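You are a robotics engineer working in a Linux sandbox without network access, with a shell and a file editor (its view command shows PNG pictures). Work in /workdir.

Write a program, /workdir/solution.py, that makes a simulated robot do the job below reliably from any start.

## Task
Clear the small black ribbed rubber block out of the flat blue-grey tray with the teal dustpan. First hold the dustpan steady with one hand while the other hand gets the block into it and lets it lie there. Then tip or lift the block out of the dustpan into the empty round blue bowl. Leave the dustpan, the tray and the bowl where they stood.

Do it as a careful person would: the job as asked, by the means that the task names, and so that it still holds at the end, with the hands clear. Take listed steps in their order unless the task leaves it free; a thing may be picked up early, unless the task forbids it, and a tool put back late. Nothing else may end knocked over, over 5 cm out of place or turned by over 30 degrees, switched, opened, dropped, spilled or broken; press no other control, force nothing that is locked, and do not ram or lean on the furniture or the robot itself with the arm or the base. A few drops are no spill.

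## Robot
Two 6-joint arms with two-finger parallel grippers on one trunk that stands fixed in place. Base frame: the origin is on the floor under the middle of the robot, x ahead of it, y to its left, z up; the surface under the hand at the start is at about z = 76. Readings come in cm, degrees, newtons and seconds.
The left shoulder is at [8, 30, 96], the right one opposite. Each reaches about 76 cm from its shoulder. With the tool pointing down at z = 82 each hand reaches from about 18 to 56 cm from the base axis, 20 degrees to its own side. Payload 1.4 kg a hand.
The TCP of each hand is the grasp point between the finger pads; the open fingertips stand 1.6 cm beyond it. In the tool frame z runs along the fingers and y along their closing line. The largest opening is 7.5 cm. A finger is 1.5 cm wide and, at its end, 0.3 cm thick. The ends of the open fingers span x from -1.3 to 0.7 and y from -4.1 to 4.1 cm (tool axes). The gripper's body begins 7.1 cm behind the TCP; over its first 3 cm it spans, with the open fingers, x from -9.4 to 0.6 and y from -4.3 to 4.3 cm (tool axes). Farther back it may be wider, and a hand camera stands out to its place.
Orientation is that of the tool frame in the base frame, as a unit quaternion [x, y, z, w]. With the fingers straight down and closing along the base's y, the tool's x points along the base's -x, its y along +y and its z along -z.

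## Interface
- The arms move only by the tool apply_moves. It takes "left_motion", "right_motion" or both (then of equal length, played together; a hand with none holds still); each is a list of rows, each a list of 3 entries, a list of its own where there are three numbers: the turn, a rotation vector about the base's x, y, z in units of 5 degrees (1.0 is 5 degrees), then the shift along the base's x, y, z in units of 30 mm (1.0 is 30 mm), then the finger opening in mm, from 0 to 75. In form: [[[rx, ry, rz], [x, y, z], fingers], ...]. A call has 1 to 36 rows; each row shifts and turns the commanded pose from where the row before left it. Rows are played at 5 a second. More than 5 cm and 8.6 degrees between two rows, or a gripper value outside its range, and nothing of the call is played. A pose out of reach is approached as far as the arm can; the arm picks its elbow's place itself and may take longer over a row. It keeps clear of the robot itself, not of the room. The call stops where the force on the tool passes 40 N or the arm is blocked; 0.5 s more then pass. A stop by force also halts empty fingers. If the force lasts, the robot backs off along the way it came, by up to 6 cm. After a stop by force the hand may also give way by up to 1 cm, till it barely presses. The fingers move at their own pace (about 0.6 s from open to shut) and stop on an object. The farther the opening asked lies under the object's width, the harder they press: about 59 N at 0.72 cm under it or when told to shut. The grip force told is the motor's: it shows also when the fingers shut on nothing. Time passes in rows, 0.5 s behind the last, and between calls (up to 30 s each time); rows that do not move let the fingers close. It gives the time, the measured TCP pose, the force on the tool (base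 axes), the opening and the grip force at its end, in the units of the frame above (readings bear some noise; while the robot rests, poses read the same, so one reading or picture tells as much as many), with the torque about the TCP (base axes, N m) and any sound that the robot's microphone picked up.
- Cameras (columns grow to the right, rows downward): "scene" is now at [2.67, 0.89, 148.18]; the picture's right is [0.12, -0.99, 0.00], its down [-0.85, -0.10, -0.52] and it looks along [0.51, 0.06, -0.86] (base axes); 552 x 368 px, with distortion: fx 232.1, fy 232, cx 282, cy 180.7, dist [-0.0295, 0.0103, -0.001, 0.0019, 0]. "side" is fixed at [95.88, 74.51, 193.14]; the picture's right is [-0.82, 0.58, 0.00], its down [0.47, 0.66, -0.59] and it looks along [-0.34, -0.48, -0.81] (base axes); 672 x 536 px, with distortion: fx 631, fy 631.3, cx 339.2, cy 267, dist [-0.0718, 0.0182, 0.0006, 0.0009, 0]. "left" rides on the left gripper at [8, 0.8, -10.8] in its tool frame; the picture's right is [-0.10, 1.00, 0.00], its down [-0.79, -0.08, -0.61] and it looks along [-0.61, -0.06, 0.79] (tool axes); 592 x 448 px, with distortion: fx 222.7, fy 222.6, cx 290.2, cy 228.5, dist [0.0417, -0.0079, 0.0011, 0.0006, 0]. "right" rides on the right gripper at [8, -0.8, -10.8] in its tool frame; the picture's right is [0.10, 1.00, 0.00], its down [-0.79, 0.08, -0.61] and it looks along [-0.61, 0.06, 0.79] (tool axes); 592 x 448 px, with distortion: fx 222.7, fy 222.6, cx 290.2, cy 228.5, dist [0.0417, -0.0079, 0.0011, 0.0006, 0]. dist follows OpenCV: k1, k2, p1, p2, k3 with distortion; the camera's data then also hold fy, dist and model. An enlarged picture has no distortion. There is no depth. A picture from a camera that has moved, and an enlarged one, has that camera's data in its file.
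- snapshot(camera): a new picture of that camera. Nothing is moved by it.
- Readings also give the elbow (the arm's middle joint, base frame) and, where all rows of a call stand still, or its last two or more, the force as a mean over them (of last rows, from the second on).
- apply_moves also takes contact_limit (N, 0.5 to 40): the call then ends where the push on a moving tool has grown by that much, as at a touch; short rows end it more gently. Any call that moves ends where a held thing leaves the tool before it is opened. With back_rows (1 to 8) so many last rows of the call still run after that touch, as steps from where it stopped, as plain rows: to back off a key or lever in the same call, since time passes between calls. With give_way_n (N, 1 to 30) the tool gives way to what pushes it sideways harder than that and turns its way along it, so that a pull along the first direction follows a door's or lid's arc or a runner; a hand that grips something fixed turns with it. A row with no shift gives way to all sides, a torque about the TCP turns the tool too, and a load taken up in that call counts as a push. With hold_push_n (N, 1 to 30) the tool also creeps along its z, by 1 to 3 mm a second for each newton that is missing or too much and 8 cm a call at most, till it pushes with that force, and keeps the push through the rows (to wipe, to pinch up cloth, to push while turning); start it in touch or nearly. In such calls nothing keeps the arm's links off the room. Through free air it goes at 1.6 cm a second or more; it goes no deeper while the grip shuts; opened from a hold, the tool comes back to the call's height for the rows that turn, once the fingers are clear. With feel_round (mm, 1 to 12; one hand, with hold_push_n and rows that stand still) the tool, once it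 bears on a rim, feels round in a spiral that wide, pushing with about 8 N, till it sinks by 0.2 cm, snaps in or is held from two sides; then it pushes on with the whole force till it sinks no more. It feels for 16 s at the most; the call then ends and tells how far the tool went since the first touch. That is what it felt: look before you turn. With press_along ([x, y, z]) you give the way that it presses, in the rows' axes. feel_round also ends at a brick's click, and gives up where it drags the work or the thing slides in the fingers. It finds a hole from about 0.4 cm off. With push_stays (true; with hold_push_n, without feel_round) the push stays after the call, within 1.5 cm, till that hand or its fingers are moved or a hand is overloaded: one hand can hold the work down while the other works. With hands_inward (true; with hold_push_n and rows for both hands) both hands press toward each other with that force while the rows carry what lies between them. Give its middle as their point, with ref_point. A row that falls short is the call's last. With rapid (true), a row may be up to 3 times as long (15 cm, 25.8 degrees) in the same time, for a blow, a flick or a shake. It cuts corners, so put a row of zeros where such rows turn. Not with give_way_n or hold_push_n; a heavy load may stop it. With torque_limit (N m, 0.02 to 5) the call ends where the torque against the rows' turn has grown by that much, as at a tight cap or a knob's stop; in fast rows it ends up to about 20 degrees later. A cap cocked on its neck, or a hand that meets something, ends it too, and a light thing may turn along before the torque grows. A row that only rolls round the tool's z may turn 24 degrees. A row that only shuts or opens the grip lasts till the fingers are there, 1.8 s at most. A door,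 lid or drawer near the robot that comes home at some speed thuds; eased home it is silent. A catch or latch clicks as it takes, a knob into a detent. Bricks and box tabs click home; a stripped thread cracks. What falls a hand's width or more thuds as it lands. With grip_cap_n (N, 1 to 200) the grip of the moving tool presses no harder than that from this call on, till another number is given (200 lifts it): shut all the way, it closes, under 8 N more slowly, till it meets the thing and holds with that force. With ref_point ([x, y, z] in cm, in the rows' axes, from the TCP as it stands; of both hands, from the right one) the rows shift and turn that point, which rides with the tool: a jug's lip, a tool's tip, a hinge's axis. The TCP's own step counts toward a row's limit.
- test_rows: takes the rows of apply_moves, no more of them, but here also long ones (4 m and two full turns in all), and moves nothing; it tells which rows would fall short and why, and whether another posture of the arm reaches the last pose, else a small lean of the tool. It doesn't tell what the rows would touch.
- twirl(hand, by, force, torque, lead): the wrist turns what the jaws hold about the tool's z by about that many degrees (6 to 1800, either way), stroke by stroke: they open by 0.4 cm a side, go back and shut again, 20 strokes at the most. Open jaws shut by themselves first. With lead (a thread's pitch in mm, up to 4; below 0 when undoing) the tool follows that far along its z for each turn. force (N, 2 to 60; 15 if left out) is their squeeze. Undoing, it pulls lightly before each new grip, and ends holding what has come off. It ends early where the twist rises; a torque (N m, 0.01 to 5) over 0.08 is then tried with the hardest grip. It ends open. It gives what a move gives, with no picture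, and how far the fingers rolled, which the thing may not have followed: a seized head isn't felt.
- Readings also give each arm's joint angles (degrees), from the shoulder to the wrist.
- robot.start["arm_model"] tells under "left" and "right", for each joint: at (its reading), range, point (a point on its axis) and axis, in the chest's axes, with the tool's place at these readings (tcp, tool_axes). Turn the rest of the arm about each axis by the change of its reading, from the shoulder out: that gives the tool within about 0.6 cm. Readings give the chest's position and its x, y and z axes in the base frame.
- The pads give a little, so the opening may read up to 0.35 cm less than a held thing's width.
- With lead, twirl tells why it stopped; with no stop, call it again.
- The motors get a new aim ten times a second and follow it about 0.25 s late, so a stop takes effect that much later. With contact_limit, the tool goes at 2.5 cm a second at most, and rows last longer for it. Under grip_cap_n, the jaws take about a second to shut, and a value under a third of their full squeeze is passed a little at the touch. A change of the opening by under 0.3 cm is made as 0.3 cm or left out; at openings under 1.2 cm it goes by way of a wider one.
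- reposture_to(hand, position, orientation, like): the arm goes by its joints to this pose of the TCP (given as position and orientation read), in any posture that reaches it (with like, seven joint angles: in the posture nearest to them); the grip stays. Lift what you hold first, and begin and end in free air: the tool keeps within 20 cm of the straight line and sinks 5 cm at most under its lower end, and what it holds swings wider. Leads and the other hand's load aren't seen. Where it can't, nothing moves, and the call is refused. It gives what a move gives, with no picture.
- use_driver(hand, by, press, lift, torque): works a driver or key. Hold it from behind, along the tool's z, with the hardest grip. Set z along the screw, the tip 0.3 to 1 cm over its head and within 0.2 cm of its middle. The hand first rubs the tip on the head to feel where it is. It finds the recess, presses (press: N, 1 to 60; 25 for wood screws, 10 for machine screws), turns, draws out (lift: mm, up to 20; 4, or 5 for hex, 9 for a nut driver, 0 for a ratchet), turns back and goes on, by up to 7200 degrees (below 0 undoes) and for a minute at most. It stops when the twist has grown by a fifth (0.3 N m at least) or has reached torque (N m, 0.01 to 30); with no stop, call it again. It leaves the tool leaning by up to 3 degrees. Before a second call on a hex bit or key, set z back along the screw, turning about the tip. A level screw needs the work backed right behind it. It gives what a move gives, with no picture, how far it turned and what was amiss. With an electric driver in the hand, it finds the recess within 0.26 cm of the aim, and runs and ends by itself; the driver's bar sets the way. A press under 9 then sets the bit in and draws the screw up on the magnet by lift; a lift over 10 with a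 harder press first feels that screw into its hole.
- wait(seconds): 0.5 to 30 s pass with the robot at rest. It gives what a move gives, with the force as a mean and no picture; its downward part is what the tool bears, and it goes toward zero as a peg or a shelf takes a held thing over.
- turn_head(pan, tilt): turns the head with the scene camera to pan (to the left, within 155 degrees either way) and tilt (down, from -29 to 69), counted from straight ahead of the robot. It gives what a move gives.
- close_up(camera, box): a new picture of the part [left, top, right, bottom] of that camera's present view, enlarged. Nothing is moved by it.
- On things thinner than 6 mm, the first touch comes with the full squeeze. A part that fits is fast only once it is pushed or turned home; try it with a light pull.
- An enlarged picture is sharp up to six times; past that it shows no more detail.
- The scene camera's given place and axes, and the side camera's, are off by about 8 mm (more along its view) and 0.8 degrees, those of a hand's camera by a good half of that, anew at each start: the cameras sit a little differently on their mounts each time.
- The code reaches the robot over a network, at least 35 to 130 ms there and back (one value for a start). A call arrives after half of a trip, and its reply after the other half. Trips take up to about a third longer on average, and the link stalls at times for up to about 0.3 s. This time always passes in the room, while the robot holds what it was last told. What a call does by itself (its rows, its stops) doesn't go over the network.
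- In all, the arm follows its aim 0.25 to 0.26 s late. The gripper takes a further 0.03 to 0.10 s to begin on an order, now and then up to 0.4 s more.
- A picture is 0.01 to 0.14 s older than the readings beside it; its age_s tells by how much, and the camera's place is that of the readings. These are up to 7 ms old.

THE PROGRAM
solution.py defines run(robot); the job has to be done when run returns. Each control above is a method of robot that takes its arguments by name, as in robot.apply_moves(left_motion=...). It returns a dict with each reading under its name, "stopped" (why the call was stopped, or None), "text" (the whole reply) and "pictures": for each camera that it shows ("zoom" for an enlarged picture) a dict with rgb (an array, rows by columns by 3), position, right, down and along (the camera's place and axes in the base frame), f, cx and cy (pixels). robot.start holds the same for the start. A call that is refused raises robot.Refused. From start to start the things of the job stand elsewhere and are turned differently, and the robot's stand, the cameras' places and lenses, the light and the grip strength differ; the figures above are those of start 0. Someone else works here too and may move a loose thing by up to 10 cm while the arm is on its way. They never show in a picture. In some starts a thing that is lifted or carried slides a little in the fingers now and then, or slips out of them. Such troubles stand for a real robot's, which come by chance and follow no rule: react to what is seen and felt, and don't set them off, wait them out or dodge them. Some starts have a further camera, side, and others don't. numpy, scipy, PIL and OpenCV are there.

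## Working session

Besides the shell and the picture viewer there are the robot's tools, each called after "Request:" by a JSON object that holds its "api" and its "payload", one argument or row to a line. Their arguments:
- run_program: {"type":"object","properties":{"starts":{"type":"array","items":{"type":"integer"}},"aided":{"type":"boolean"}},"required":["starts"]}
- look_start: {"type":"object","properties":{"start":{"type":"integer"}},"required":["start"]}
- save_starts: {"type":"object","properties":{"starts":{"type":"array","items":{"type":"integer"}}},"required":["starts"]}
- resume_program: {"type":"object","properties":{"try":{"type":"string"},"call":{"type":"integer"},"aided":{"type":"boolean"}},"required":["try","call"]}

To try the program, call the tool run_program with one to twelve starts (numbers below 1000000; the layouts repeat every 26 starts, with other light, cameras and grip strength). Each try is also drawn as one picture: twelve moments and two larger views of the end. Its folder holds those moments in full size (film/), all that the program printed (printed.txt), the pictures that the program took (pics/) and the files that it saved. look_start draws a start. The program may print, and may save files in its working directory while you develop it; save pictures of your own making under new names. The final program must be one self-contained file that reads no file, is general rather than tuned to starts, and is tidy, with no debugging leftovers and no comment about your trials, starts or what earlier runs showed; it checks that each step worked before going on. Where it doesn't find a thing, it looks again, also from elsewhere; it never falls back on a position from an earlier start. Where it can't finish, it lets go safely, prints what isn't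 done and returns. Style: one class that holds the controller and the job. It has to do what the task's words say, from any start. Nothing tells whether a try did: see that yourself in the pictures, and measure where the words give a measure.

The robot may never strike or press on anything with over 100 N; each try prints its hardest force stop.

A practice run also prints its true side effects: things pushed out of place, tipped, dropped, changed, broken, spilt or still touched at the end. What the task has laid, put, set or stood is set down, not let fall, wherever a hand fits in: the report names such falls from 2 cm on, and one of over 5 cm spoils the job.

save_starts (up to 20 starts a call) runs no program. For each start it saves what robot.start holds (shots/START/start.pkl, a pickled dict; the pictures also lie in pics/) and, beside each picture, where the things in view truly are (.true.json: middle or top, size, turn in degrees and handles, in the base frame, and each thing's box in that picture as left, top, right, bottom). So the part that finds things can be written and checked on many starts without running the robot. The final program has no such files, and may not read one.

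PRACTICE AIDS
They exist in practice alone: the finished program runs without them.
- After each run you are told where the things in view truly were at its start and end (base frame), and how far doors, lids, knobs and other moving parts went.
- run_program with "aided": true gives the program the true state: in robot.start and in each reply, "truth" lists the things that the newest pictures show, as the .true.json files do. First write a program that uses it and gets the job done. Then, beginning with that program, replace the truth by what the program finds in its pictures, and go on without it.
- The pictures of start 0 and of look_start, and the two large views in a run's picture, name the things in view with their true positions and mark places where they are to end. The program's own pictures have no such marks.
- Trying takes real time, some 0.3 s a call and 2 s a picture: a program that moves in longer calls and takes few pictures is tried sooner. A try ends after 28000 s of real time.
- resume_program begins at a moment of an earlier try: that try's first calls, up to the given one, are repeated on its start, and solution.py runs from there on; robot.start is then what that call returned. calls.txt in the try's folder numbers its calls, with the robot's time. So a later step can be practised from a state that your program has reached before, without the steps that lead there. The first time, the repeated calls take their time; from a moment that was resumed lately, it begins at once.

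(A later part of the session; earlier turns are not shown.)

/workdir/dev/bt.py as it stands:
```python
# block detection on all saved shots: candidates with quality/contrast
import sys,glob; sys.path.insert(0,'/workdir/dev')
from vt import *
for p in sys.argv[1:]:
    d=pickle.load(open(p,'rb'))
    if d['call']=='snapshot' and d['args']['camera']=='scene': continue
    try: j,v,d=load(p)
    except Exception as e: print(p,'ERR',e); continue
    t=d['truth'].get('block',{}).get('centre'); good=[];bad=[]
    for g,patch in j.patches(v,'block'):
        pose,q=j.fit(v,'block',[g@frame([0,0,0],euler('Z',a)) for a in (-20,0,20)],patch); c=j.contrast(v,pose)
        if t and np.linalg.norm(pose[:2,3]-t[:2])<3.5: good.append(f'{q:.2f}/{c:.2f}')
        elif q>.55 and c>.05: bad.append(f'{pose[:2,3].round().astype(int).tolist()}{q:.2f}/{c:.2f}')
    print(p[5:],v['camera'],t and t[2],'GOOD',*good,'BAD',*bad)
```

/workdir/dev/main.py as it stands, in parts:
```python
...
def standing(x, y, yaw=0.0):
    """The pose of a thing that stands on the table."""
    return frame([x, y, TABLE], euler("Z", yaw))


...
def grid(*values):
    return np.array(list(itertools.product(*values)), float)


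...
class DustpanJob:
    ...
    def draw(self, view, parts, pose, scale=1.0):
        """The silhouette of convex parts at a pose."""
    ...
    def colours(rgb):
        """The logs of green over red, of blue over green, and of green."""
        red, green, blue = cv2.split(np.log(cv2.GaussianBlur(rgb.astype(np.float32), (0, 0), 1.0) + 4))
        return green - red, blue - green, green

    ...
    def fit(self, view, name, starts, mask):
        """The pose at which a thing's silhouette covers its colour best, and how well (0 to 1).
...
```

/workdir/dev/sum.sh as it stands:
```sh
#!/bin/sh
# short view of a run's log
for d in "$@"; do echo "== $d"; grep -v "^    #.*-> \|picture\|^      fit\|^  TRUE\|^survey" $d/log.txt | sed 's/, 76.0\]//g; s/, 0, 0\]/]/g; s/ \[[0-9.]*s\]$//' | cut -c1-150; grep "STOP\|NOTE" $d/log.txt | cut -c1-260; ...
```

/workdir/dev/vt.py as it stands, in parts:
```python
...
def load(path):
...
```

View /workdir/runs/013_start17/film.png

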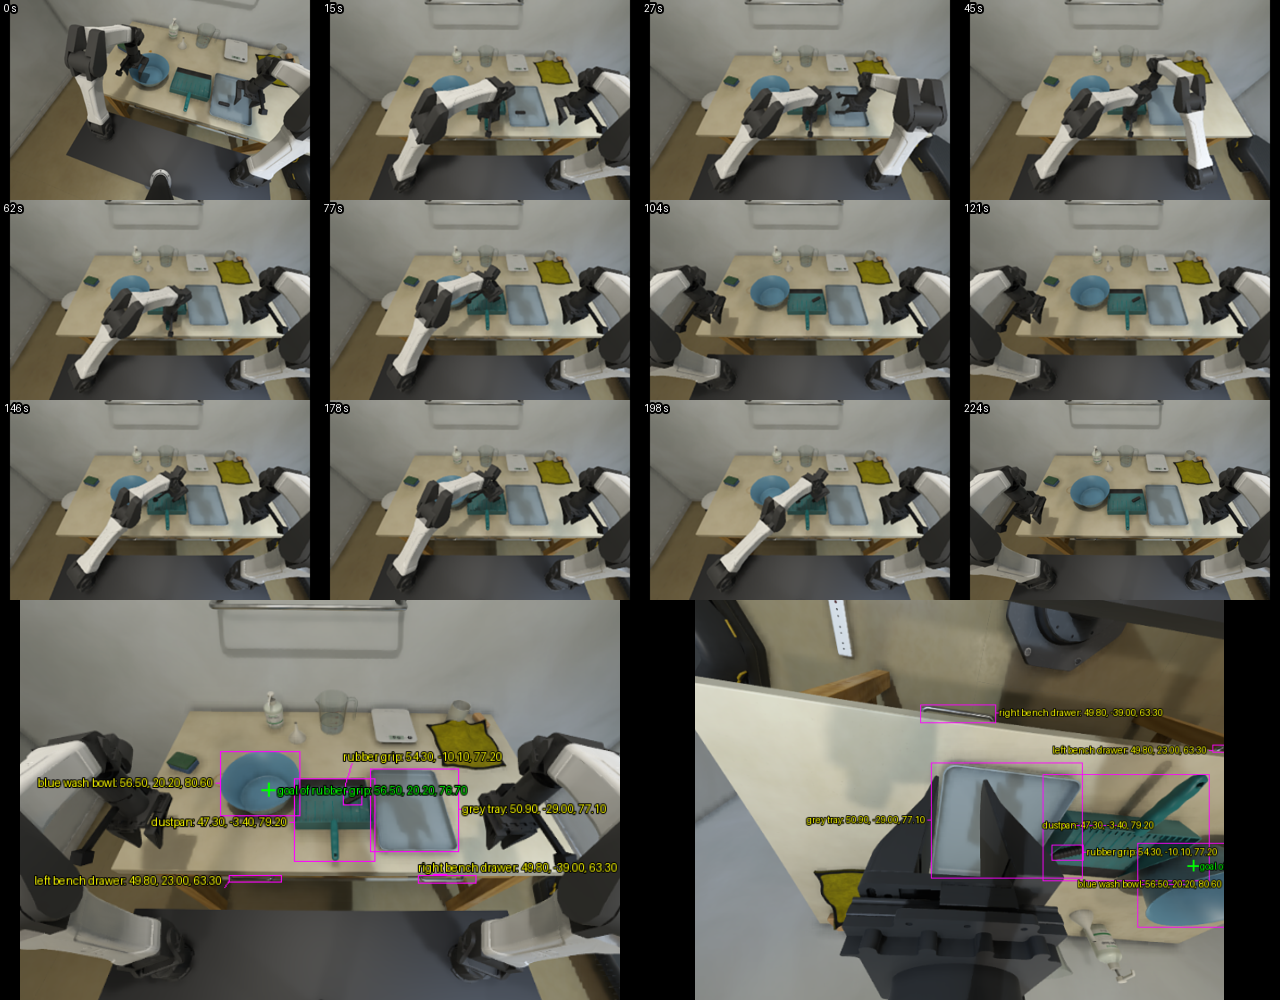

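```bash
cd /workdir && sed -n 1,32p runs/013_start17/log.txt | cut -c1-150; for s in 6 11 14; do echo == $s; grep -B3 "^unmoved" runs/013_start$s/log.txt | grep -v picture| cut -c1-120; grep -c "NOTE\|STOP" runs/013_start$s/log.txt; grep "= False\|= None" runs/013_start$s/log.txt | grep -v "survey\|slide"; done; ls runs/013_start17/shot* | head -5; python dev/vt.py tray runs/013_start17/shot_007.pkl runs/013_start17/shot_01[3-6].pkl
```

```text
  TRUE pan [47.2, -3.0, 79.2] 0.0 0 [76.0, 82.4]
  TRUE block [44.0, -25.0, 77.2] -90.0 0 [76.4, 78.0]
  TRUE bowl [50.6, 25.0, 80.6] 177.0 0 [76.0, 85.3]
  TRUE tray [50.0, -29.0, 77.1] -90.0 0 [76.0, 78.2]
    #1 t1.4 l n4 d[0.0, 0.0, 6.0]  -> [39.75, 30.3, 93.96] off[-0.0, 0.0, -0.6] F[-1.0, 0.9, -2.6] w7.49/0.0 
    #2 t3.2 l n6 d[-11.8, 9.7, 1.5]  -> [28.09, 40.06, 95.91] off[0.1, 0.1, -0.1] F[5.7, 1.1, 2.5] w7.49/0.0 
    #3 t4.5 r n4 d[0.0, 0.0, 6.0]  -> [39.48, -30.28, 93.91] off[-0.3, -0.0, -0.6] F[-1.3, 0.5, -3.1] w7.49/0.0 
    #4 t6.3 r n6 d[-11.8, -9.7, 1.5]  -> [28.16, -40.0, 95.99] off[0.2, 0.0, -0.0] F[6.1, -0.5, 2.6] w7.49/0.0 
    #6 picture scene
    #7 picture scene
  things {'pan': '[45.8, -1.6, 76.0]@[0, 0, 0]', 'bowl': '[49.0, 25.7, 76.0]@[116, 0, 0]', 'tray': '[43.7, -31.6, 76.0]@[73, 0, 0]', 'block': '[42.2, 
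survey(left (pan bowl tray block)) = None [0.5s]
plan_pan() = (G(c3.1 [33.7, -1.7, 80.8] y0 p-10 r8) [0.0, 0.0, 0.0] [6.0, -5.0, 1.3] 120) [2.0s]
    #8 t14.5 l n19 d[3.9, -42.9, -6.6]  -> [31.76, -2.69, 89.69] off[-0.1, 0.2, 0.3] F[-5.4, 7.7, -1.1] w5.51/0.1 
  TRUE bowl [56.5, 20.2, 80.6] 177.0 0 [76.0, 85.3]
    #9 picture left
      fit pan ([47.0, -3.2, 76.2]@[2, 0, 0] 0.98)
refind(left pan [45.8, -1.6, 76.0]@[0, 0, 0]) = [47.0, -3.2, 76.2]@[2, 0, 0] [0.1s]
    #10 t16.0 l n3 d[2.0, -1.7, -3.5]  -> [33.76, -4.59, 86.17] off[-0.2, 0.0, 0.3] F[-0.7, -0.7, 0.7] w5.51/0.0 
    #11 picture left
      fit pan ([47.1, -3.1, 76.3]@[3, 0, -1] 0.98)
refind(left pan [47.0, -3.2, 76.2]@[2, 0, 0]) = [47.1, -3.1, 76.3]@[3, 0, -1] [0.1s]
    #12 t17.3 l n3 d[0.9, 0.9, -4.3]  -> [35.07, -3.84, 82.2] off[0.2, -0.2, 0.6] F[-0.7, 0.5, 2.4] w5.51/0.0 
    #13 t18.1 l n1 d[-0.4, 0.2, -0.3]  -> [34.53, -3.47, 81.4] off[0.1, 0.0, 0.1] F[3.9, -4.6, 0.0] w5.51/0.1 
    #14 t18.8 l n1 d[0.1, -0.2, 0.5]  -> [34.52, -3.38, 81.53] off[-0.1, 0.3, -0.2] F[-1.7, 3.1, -0.9] w5.51/0.0 
    #15 t21.6 l n3 d[0.0, 0.0, 0.0] {'grip_cap_n': 25} -> [34.54, -3.58, 81.6] off[-0.0, 0.1, -0.2] F[-2.7, 3.5, 0.1] w2.43/24.6 
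grip_pan(G(c3.1 [33.7, -1.7, 80.8] y0 p-10 r8)) = True [0.2s]
    #16 picture scene
      fit bowl ([54.2, 20.9, 76.0]@[116, 0, 0] 0.80)
      fit tray ([45.1, -22.8, 76.0]@[87, 0, 0] 0.71)
unmoved((bowl tray)) = False [0.1s]
plan_take(right (pan . [120.0, 110.0, 130.0, 300.0, 290.0, 310.0] 8.00)) = (G(c5.1 [42.2, -23.0, 77.3] y269 p10 r0) 4.60) [1.5s]
== 6
      fit bowl ([52.2, 25.5, 76.0]@[90, 0, 0] 0.82)
      fit tray ([60.4, -33.2, 76.0]@[180, 0, 0] 0.94)
unmoved((bowl tray)) = True [0.1s]
--
      fit bowl ([52.6, 25.3, 76.0]@[90, 0, 0] 0.52)
      fit tray ([60.7, -33.4, 76.0]@[180, 0, 0] 0.95)
unmoved((bowl tray)) = True [0.1s]
0
== 11
      fit bowl ([50.8, 27.2, 76.0]@[119, 0, 0] 0.88)
      fit tray ([50.2, -37.2, 76.0]@[52, 0, 0] 0.66)
unmoved((bowl tray)) = True [0.1s]
--
      fit bowl ([51.8, 27.0, 76.0]@[117, 0, 0] 0.70)
      fit tray ([50.4, -37.7, 76.0]@[-121, 0, 0] 0.62)
unmoved((bowl tray)) = True [0.1s]
1
lay_block(right (pan . [120.0, 110.0, 130.0, 300.0, 290.0, 310.0] 8.00)) = False [0.2s]
== 14
      fit bowl ([60.8, 26.2, 76.0]@[125, 0, 0] 0.93)
      fit tray ([49.4, -39.0, 76.0]@[61, 0, 0] 0.70)
unmoved((bowl tray)) = False [0.1s]
--
      fit bowl ([61.0, 26.0, 76.0]@[123, 0, 0] 0.83)
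      fit tray ([54.3, -34.4, 76.0]@[180, 0, 0] 0.94)
unmoved((bowl tray)) = True [0.1s]
1
unmoved((bowl tray)) = False [0.1s]
lay_block(right (pan . [120.0, 110.0, 130.0, 300.0, 290.0, 310.0] 8.00)) = False [0.2s]
refind(left block [59.4, 27.1, 76.0]@[-15, 0, 0]) = None [0.2s]
lay_block(left (bowl . . 13.00)) = False [0.6s]
runs/013_start17/shot_006.pkl
runs/013_start17/shot_007.pkl
runs/013_start17/shot_009.pkl
runs/013_start17/shot_011.pkl
runs/013_start17/shot_016.pkl
runs/013_start17/shot_007.pkl (array([ 43.7, -31.6,  76. ]), 73) [50.0, -29.0, 77.1]
runs/013_start17/shot_016.pkl (array([ 48.1, -26.8,  76. ]), -179) [50.0, -29.0, 77.1]
```

View /tmp/o.png

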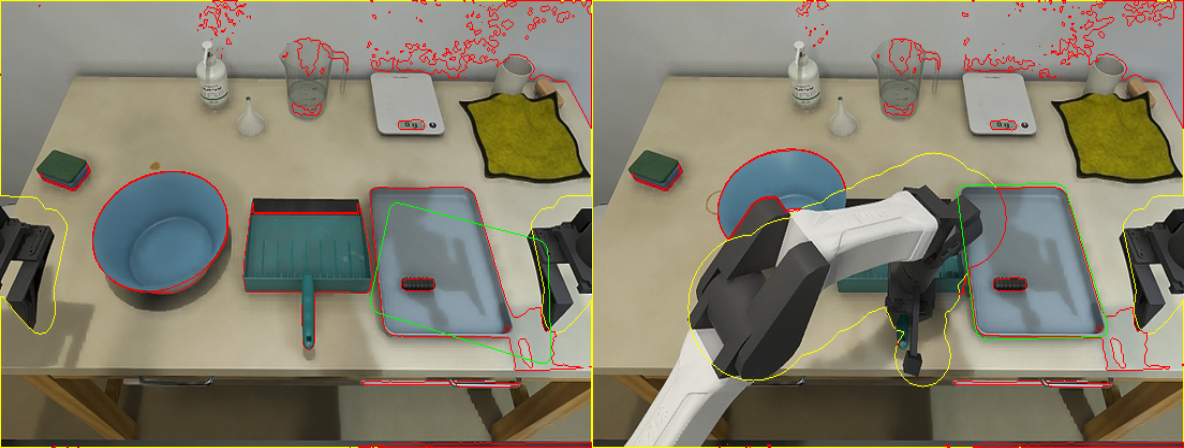

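```bash
cd /workdir && cat > /tmp/ts.py <<'E'
import sys,glob; sys.path.insert(0,'/workdir/dev')
from vt import *
for p in sorted(glob.glob('runs/01[123]_*/shot_007.pkl')):
    j,v,d=load(p); t=d['truth']['tray']; 
    e=standing(*t['centre'][:2],t['yaw']+90)
    pose,q=j.fit(v,'tray',[e],v['masks']['tray'][0]&(cv2.dilate(j.draw(v,j.silhouettes['tray'],e),np.ones((15,15)))>0))
    dr=j.draw(v,j.silhouettes['tray'],pose).astype(np.uint8)
    ins=(cv2.erode(dr,np.ones((7,7)))>0)&v['masks']['tray'][0]&v['open']
    tb=j.draw(v,[grid([t['centre'][0]-16,t['centre'][0]+18],[-66,-44],[0])],standing(0,0))>0
    out=tb&(cv2.dilate(dr,np.ones((9,9)))==0)&v['masks']['tray'][0]&v['open']
    alltb=(j.draw(v,[grid([42,78],[-50,50],[0])],standing(0,0))>0)&v['open']&~v['tinted']
    rgb=cv2.GaussianBlur(v['rgb'].astype(np.float32),(0,0),1); c,b,l=j.colours(v['rgb']); c=c-j.table_colours['scene'][0]; b=b-j.table_colours['scene'][1]
    P=lambda a,m,q=(2,50,98): np.round(np.percentile(a[m],q),2).tolist() if m.sum()>30 else None
    print(p[5:18],'table R',P(rgb[...,0],alltb,(50,)),'\n  tray R',P(rgb[...,0],ins),'c',P(c,ins),'b',P(b,ins),'\n  false',out.sum(),'R',P(rgb[...,0],out),'c',P(c,out),'b',P(b,out))
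E
python /tmp/ts.py; sh dev/sum.sh runs/013_start11 runs/013_start14 | grep -v "^refind(.*= \[\|^touch_down.*True"
```

```text
011_start2/sh table R [143.3] 
  tray R [82.21, 121.13, 136.42] c [0.13, 0.17, 0.19] b [0.19, 0.23, 0.25] 
  false 6 R None c None b None
012_start0/sh table R [173.7] 
  tray R [101.1, 134.58, 164.0] c [0.13, 0.16, 0.19] b [0.17, 0.21, 0.26] 
  false 18 R None c None b None
012_start24/s table R [130.91] 
  tray R [73.18, 111.52, 126.9] c [0.12, 0.17, 0.2] b [0.19, 0.24, 0.27] 
  false 0 R None c None b None
012_start3/sh table R [145.13] 
  tray R [83.42, 128.5, 144.48] c [0.13, 0.17, 0.19] b [0.2, 0.25, 0.27] 
  false 0 R None c None b None
012_start8/sh table R [132.21] 
  tray R [71.51, 108.45, 127.75] c [0.13, 0.18, 0.2] b [0.19, 0.25, 0.27] 
  false 2 R None c None b None
013_start11/s table R [136.92] 
  tray R [76.07, 110.31, 130.84] c [0.13, 0.18, 0.2] b [0.2, 0.25, 0.28] 
  false 16 R None c None b None
013_start14/s table R [166.34] 
  tray R [95.58, 135.93, 156.54] c [0.14, 0.17, 0.19] b [0.18, 0.23, 0.25] 
  false 10 R None c None b None
013_start17/s table R [158.13] 
  tray R [75.47, 116.28, 139.15] c [0.12, 0.16, 0.19] b [0.19, 0.23, 0.27] 
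  false 232 R [88.22, 166.79, 177.77] c [0.08, 0.09, 0.1] b [0.12, 0.13, 0.13]
013_start6/sh table R [158.16] 
  tray R [86.61, 127.22, 144.79] c [0.14, 0.18, 0.19] b [0.2, 0.24, 0.26] 
  false 0 R None c None b None
== runs/013_start11
  things {'pan': '[56.0, -2.8@[7]', 'bowl': '[51.2, 27.4@[119]', 'tray': '[50.2, -37.1@[55]', 'block': '[47.4, -29.8@[90]'}
plan_pan() = (G(c1.8 [44.1, -4.4, 80.8] y7 p-25 r0) [-7.3, 4.0, 0.0] [6.0, -5.0, 1.3] 120)
grip_pan(G(c1.8 [44.1, -4.4, 80.8] y7 p-25 r0)) = True
unmoved((bowl tray)) = True
slide_pan([-7.3, 4.0, 0.0]) = None
plan_take(right (pan . [120.0, 110.0, 130.0, 300.0, 290.0, 310.0] 8.00)) = (G(c2.7 [47.4, -29.8, 77.3] y90 p0 r0) 4.60)
plan_lay G(c3.3 [55.5, -4.6, 77.3] y300 p0 r12)
lay_block(right (pan . [120.0, 110.0, 130.0, 300.0, 290.0, 310.0] 8.00)) = False
  things {'tray': '[50.3, -37.8@[-117]'}
plan_lay G(c2.5 [55.5, -4.6, 77.3] y300 p0 r12)
lay_block(right (pan . [120.0, 110.0, 130.0, 300.0, 290.0, 310.0] 8.00)) = True
  things {'pan': '[49.0, 1.2@[8]', 'bowl': '[51.2, 27.4@[117]', 'block': '[55.6, -4.2@[124]'}
plan_take(left (bowl . . 13.00)) = (G(c4.0 [55.6, -4.2, 77.3] y304 p-30 r4) 4.60)
plan_lay G(c2.8 [48.4, 28.9, 77.5] y330 p-25 r0)
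lay_block(left (bowl . . 13.00)) = True
  things {'pan': '[49.4, 0.8@[9]'}
grip_pan(G(c1.9 [37.5, -1.0, 80.8] y9 p-25 r0)) = True
unmoved((bowl tray)) = True
slide_pan([6.6, -3.6, 0.0] -1.17) = None
  things {'pan': '[55.6, -3.1@[8]'}
    #35 t46.2 r n25 d[4.3, 25.7, -0.3]  -> [52.82, -9.58, 95.09] off[-0.9, -4.4, 9.2] F[-7.8, -2.9, -3.0] w1.8/58.7  NOTE right hand out of reach, approached as far as the arm can=row 21 (row 21: the arm would meet the other arm; short by 0.5 cm and 2.0 degree
== runs/013_start14
  things {'pan': '[51.3, -8.1@[0]', 'bowl': '[60.5, 26.0@[125]', 'tray': '[51.6, -36.9@[57]', 'block': '[47.8, -30.1@[90]'}
plan_pan() = (G(c2.5 [39.3, -8.2, 80.8] y0 p-15 r0) [-5.2, 6.0, 0.0] [6.0, -5.0, 1.3] 120)
grip_pan(G(c2.5 [39.3, -8.2, 80.8] y0 p-15 r0)) = True
unmoved((bowl tray)) = False
slide_pan([-5.2, 6.0, 0.0]) = None
plan_take(right (pan . [120.0, 110.0, 130.0, 300.0, 290.0, 310.0] 8.00)) = (G(c2.5 [47.8, -30.1, 77.3] y90 p0 r0) 4.60)
plan_lay G(c3.1 [52.2, -8.8, 77.3] y290 p5 r4)
lay_block(right (pan . [120.0, 110.0, 130.0, 300.0, 290.0, 310.0] 8.00)) = False
  things {'tray': '[54.3, -34.4@[180]'}
plan_lay G(c2.3 [52.2, -8.8, 77.3] y290 p5 r4)
lay_block(right (pan . [120.0, 110.0, 130.0, 300.0, 290.0, 310.0] 8.00)) = True
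  things {'pan': '[46.0, -2.7@[0]', 'bowl': '[60.5, 26.0@[121]', 'block': '[51.9, -9.0@[113]'}
plan_take(left (bowl . . 13.00)) = (G(c4.0 [51.9, -9.0, 77.3] y293 p-30 r4) 4.60)
plan_lay G(c2.8 [57.5, 27.2, 77.5] y345 p-25 r4)
refind(left block [59.4, 27.1@[-15]) = None
lay_block(left (bowl . . 13.00)) = False
  things {'pan': '[46.0, -2.7@[0]', 'bowl': '[60.8, 26.0@[123]', 'block': '[57.7, 27.3@[163]'}
  things {'pan': '[46.0, -2.7@[0]'}
grip_pan(G(c4.3 [37.2, -2.7, 80.5] y-0 p-25 r4)) = True
unmoved((bowl tray)) = True
slide_pan([5.3, -5.4, 0.0] 0.21) = None
  things {'pan': '[51.5, -9.6@[-1]'}
    #36 t49.5 r n26 d[2.9, 20.6, -0.1]  -> [50.58, -12.97, 95.36] off[-1.2, -3.5, 9.3] F[-0.6, -0.3, -0.3] w1.81/60.7  NOTE right hand out of reach, approached as far as the arm can=row 22 (row 22: the arm would meet the other arm; short by 1.6 cm and 5.0 degr
```

```bash
cd /workdir && grep -v picture runs/013_start11/log.txt | cut -c1-130 | sed -n '/^plan_take(right/,/^plan_lay/p' | head -40;  grep -v picture runs/013_start11/log.txt | cut -c1-130 | sed -n '/^refind(left bowl/,/^lay_block/p' | head -40; python dev/bt.py $(grep -B4 "refind(left block.*None" runs/013_start14/log.txt | grep -o "#[0-9]* picture" | tr -dc '0-9\n' | xargs printf "runs/013_start14/shot_%03d.pkl\n"); python dev/vt.py block $(grep -B4 "refind(left block.*None" runs/013_start14/log.txt | grep -o "#[0-9]* picture" | tr -dc '0-9\n' | xargs printf "runs/013_start14/shot_%03d.pkl\n")
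```

```text
plan_take(right (pan . [120.0, 110.0, 130.0, 300.0, 290.0, 310.0] 8.00)) = (G(c2.7 [47.4, -29.8, 77.3] y90 p0 r0) 4.60) [0.6s]
    #19 t28.6 r n14 d[19.4, 9.9, -9.9]  -> [47.2, -30.3, 86.31] off[-0.2, -0.2, 0.2] F[-8.6, -0.9, -1.0] w4.59/0.1 
      fit tray ([52.7, -34.3, 75.9]@[41, 0, 0] 0.88)
refind(right block [47.4, -29.8, 76.0]@[90, 0, 0]) = [49.1, -30.4, 75.9]@[89, 0, 0] [0.2s]
    #21 t29.9 r n2 d[1.9, -0.4, -3.3]  -> [48.97, -30.41, 83.19] off[-0.3, 0.2, 0.4] F[-8.5, -0.7, 0.1] w4.59/0.0 
      fit tray ([52.6, -34.6, 76.0]@[50, 0, 0] 0.89)
refind(right block [49.1, -30.4, 75.9]@[89, 0, 0]) = [49.4, -30.5, 76.0]@[89, 0, 0] [0.3s]
    #23 t31.2 r n2 d[0.4, -0.4, -2.6]  -> [49.82, -30.77, 80.91] off[0.2, 0.2, 0.7] F[-3.7, -0.2, 1.7] w4.59/0.0 
    #24 t32.1 r n1 d[-0.3, -0.0, -0.6]  -> [49.57, -30.84, 80.26] off[0.2, 0.1, 0.6] F[3.1, 0.6, 0.6] w4.59/0.1 
    #25 t32.8 r n1 d[0.0, 0.0, -0.6]  -> [49.53, -30.86, 79.66] off[0.2, 0.1, 0.6] F[2.7, 0.1, 0.7] w4.59/0.0 
    #26 t33.6 r n1 d[0.0, 0.0, -0.6]  -> [49.61, -30.86, 79.02] off[0.3, 0.1, 0.6] F[0.6, 0.8, 1.8] w4.59/0.0 
    #27 t34.4 r n1 d[0.0, 0.0, -0.6]  -> [49.58, -30.86, 78.37] off[0.3, 0.1, 0.6] F[-0.7, 0.1, 1.8] w4.59/0.2 
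    #28 t35.1 r n1 d[0.0, 0.0, -0.6]  -> [49.6, -30.85, 77.84] off[0.3, 0.1, 0.6] F[2.0, 0.6, 2.1] w4.59/0.4 
    #29 t35.9 r n1 d[0.0, 0.0, -0.6]  -> [49.6, -30.86, 77.81] off[0.3, 0.1, 1.2] F[-2.6, 0.0, 4.6] w4.59/0.2 
    #30 t36.7 r n1 d[0.0, 0.0, -0.6]  -> [49.59, -30.86, 77.79] off[0.3, 0.1, 1.8] F[0.1, 1.0, 8.0] w4.59/0.2 
    #31 t37.5 r n1 d[0.0, 0.0, -0.6]  -> [49.61, -30.88, 77.78] off[0.3, 0.1, 2.4] F[-1.5, 0.9, 9.8] w4.62/0.5 
    #32 t38.2 r n1 d[0.0, 0.0, 1.5]  -> [49.62, -30.88, 77.83] off[0.3, 0.1, 1.0] F[-0.6, 0.1, 3.8] w4.59/0.1 
touch_down(right [49.4, -30.8, 78.1]@[-91, 0, -180]) = True [0.0s]
    #33 t39.6 r n3 d[0.0, 0.0, 0.0] {'grip_cap_n': 200} -> [49.47, -30.9, 77.71] off[0.1, 0.1, 0.8] F[-1.7, -0.1, 2.4] w1.83/59.0 
  TRUE block [49.6, -30.0, 77.2] -91.0 2 [76.4, 78.1]
  TRUE tray [55.9, -34.1, 77.1] -90.0 0 [76.0, 78.2]
    #34 t41.3 r n6 d[0.1, 0.1, 9.3]  -> [49.08, -30.91, 85.35] off[-0.3, -0.0, -0.9] F[1.8, 0.2, -1.6] w1.83/58.8 
  TRUE block [49.1, -30.1, 84.8] -91.0 1 [83.9, 85.6]
plan_lay G(c3.3 [55.5, -4.6, 77.3] y300 p0 r12)
refind(left bowl [51.2, 27.4, 76.0]@[117, 0, 0]) = [53.1, 28.0, 76.3]@[117, 2, -1] [0.1s]
    #78 t106.8 l n4 d[4.3, -0.5, -6.0]  -> [47.19, 31.64, 83.98] off[-0.2, 0.1, 0.1] F[-7.6, -1.7, 0.1] w1.8/58.8 
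  TRUE block [47.6, 31.1, 82.6] 153.0 4 [81.5, 83.6]
    #79 t107.9 l n3 d[2.4, -1.8, -2.9]  -> [49.46, 29.79, 81.05] off[-0.4, 0.1, 0.1] F[-7.3, 0.1, 1.4] w1.8/59.0 
  TRUE block [49.9, 29.4, 79.6] 153.0 4 [78.6, 80.7]
    #80 t108.7 l n1 d[0.0, 0.0, -0.6]  -> [49.61, 29.79, 80.52] off[-0.2, 0.1, 0.2] F[0.9, 1.4, 1.5] w1.8/58.7 
  TRUE block [50.0, 29.4, 79.1] 153.0 4 [78.1, 80.1]
    #81 t109.5 l n1 d[0.0, 0.0, -0.6]  -> [49.88, 29.8, 80.16] off[0.1, 0.1, 0.4] F[-1.3, 0.2, 2.3] w1.8/58.8 
  TRUE block [50.3, 29.4, 78.7] 153.0 3 [77.7, 79.7]
    #82 t110.5 l n1 d[0.0, 0.0, -0.6]  -> [50.02, 29.8, 79.65] off[0.2, 0.1, 0.5] F[0.2, 0.5, 1.5] w1.8/58.9 
  TRUE block [50.4, 29.4, 78.2] 153.0 3 [77.2, 79.2]
    #83 t111.2 l n1 d[-0.3, 0.0, -0.6]  -> [49.71, 29.79, 79.05] off[0.2, 0.1, 0.5] F[0.8, 0.7, 1.3] w1.8/59.0 
  TRUE block [50.1, 29.4, 77.6] 153.0 3 [76.6, 78.6]
    #84 t112.0 l n1 d[0.0, 0.0, -0.6]  -> [49.72, 29.79, 78.76] off[0.2, 0.1, 0.8] F[-1.4, 1.1, 3.8] w1.8/58.6 
    #85 t113.0 l n1 d[0.0, 0.0, -0.6]  -> [50.11, 29.78, 78.66] off[0.6, 0.1, 1.3] F[-2.7, 0.4, 6.3] w1.8/59.6 
  TRUE block [50.6, 29.4, 77.3] 153.0 2 [76.4, 78.3]
  TRUE bowl [53.1, 28.7, 80.6] 8.0 0 [76.0, 85.3]
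    #86 t113.7 l n1 d[0.0, 0.0, -0.6]  -> [50.7, 29.76, 78.6] off[1.1, 0.0, 1.9] F[-1.9, 0.0, 7.0] w1.8/59.5 
  TRUE block [51.2, 29.4, 77.3] 153.0 2 [76.4, 78.1]
  TRUE bowl [53.7, 28.6, 80.6] 8.0 0 [76.0, 85.3]
    #87 t114.5 l n1 d[0.0, 0.0, -0.6]  -> [51.1, 29.72, 78.5] off[1.5, 0.0, 2.4] F[-4.7, 0.0, 9.2] w1.8/59.0 
  TRUE block [51.7, 29.3, 77.2] 153.0 2 [76.4, 78.0]
  TRUE bowl [54.2, 28.6, 80.6] 8.0 0 [76.0, 85.3]
    #88 t115.3 l n1 d[0.0, 0.0, 1.5]  -> [51.14, 29.72, 78.65] off[1.6, 0.0, 1.1] F[0.5, 0.6, 1.8] w1.8/58.7 
touch_down(left [49.6, 29.8, 78.2]@[150, 27, -179]) = True [0.0s]
    #89 t116.8 l n3 d[0.0, 0.0, 0.0]  -> [50.96, 29.76, 78.61] off[1.4, 0.0, 1.0] F[0.8, 0.2, 2.3] w3.21/0.1 
  TRUE block [51.5, 29.1, 77.2] 153.0 0 [76.4, 78.0]
    #90 t119.0 l n8 d[-4.1, 3.0, 12.8]  -> [45.56, 32.7, 90.02] off[0.1, -0.1, -0.4] F[2.5, -0.4, -1.3] w3.21/0.1 
  TRUE bowl [53.9, 28.4, 80.6] 9.0 0 [76.0, 85.3]
      fit bowl ([54.3, 27.8, 76.4]@[117, 2, -1] 0.95)
refind(left block [50.2, 29.5, 76.0]@[-30, 0, 0]) = [53.1, 28.1, 76.3]@[-29, 0, 0] [0.3s]
lay_block(left (bowl . . 13.00)) = True [0.8s]
013_start14/shot_088.pkl left 88.3 GOOD BAD [60, 27]0.63/1.34 [61, 27]0.63/1.35 [61, 27]0.63/1.34 [53, 25]0.57/0.21 [61, 5]0.67/0.41 [61, 26]0.66/1.35
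runs/013_start14/shot_088.pkl None [50.3, 28.0, 88.3]
```

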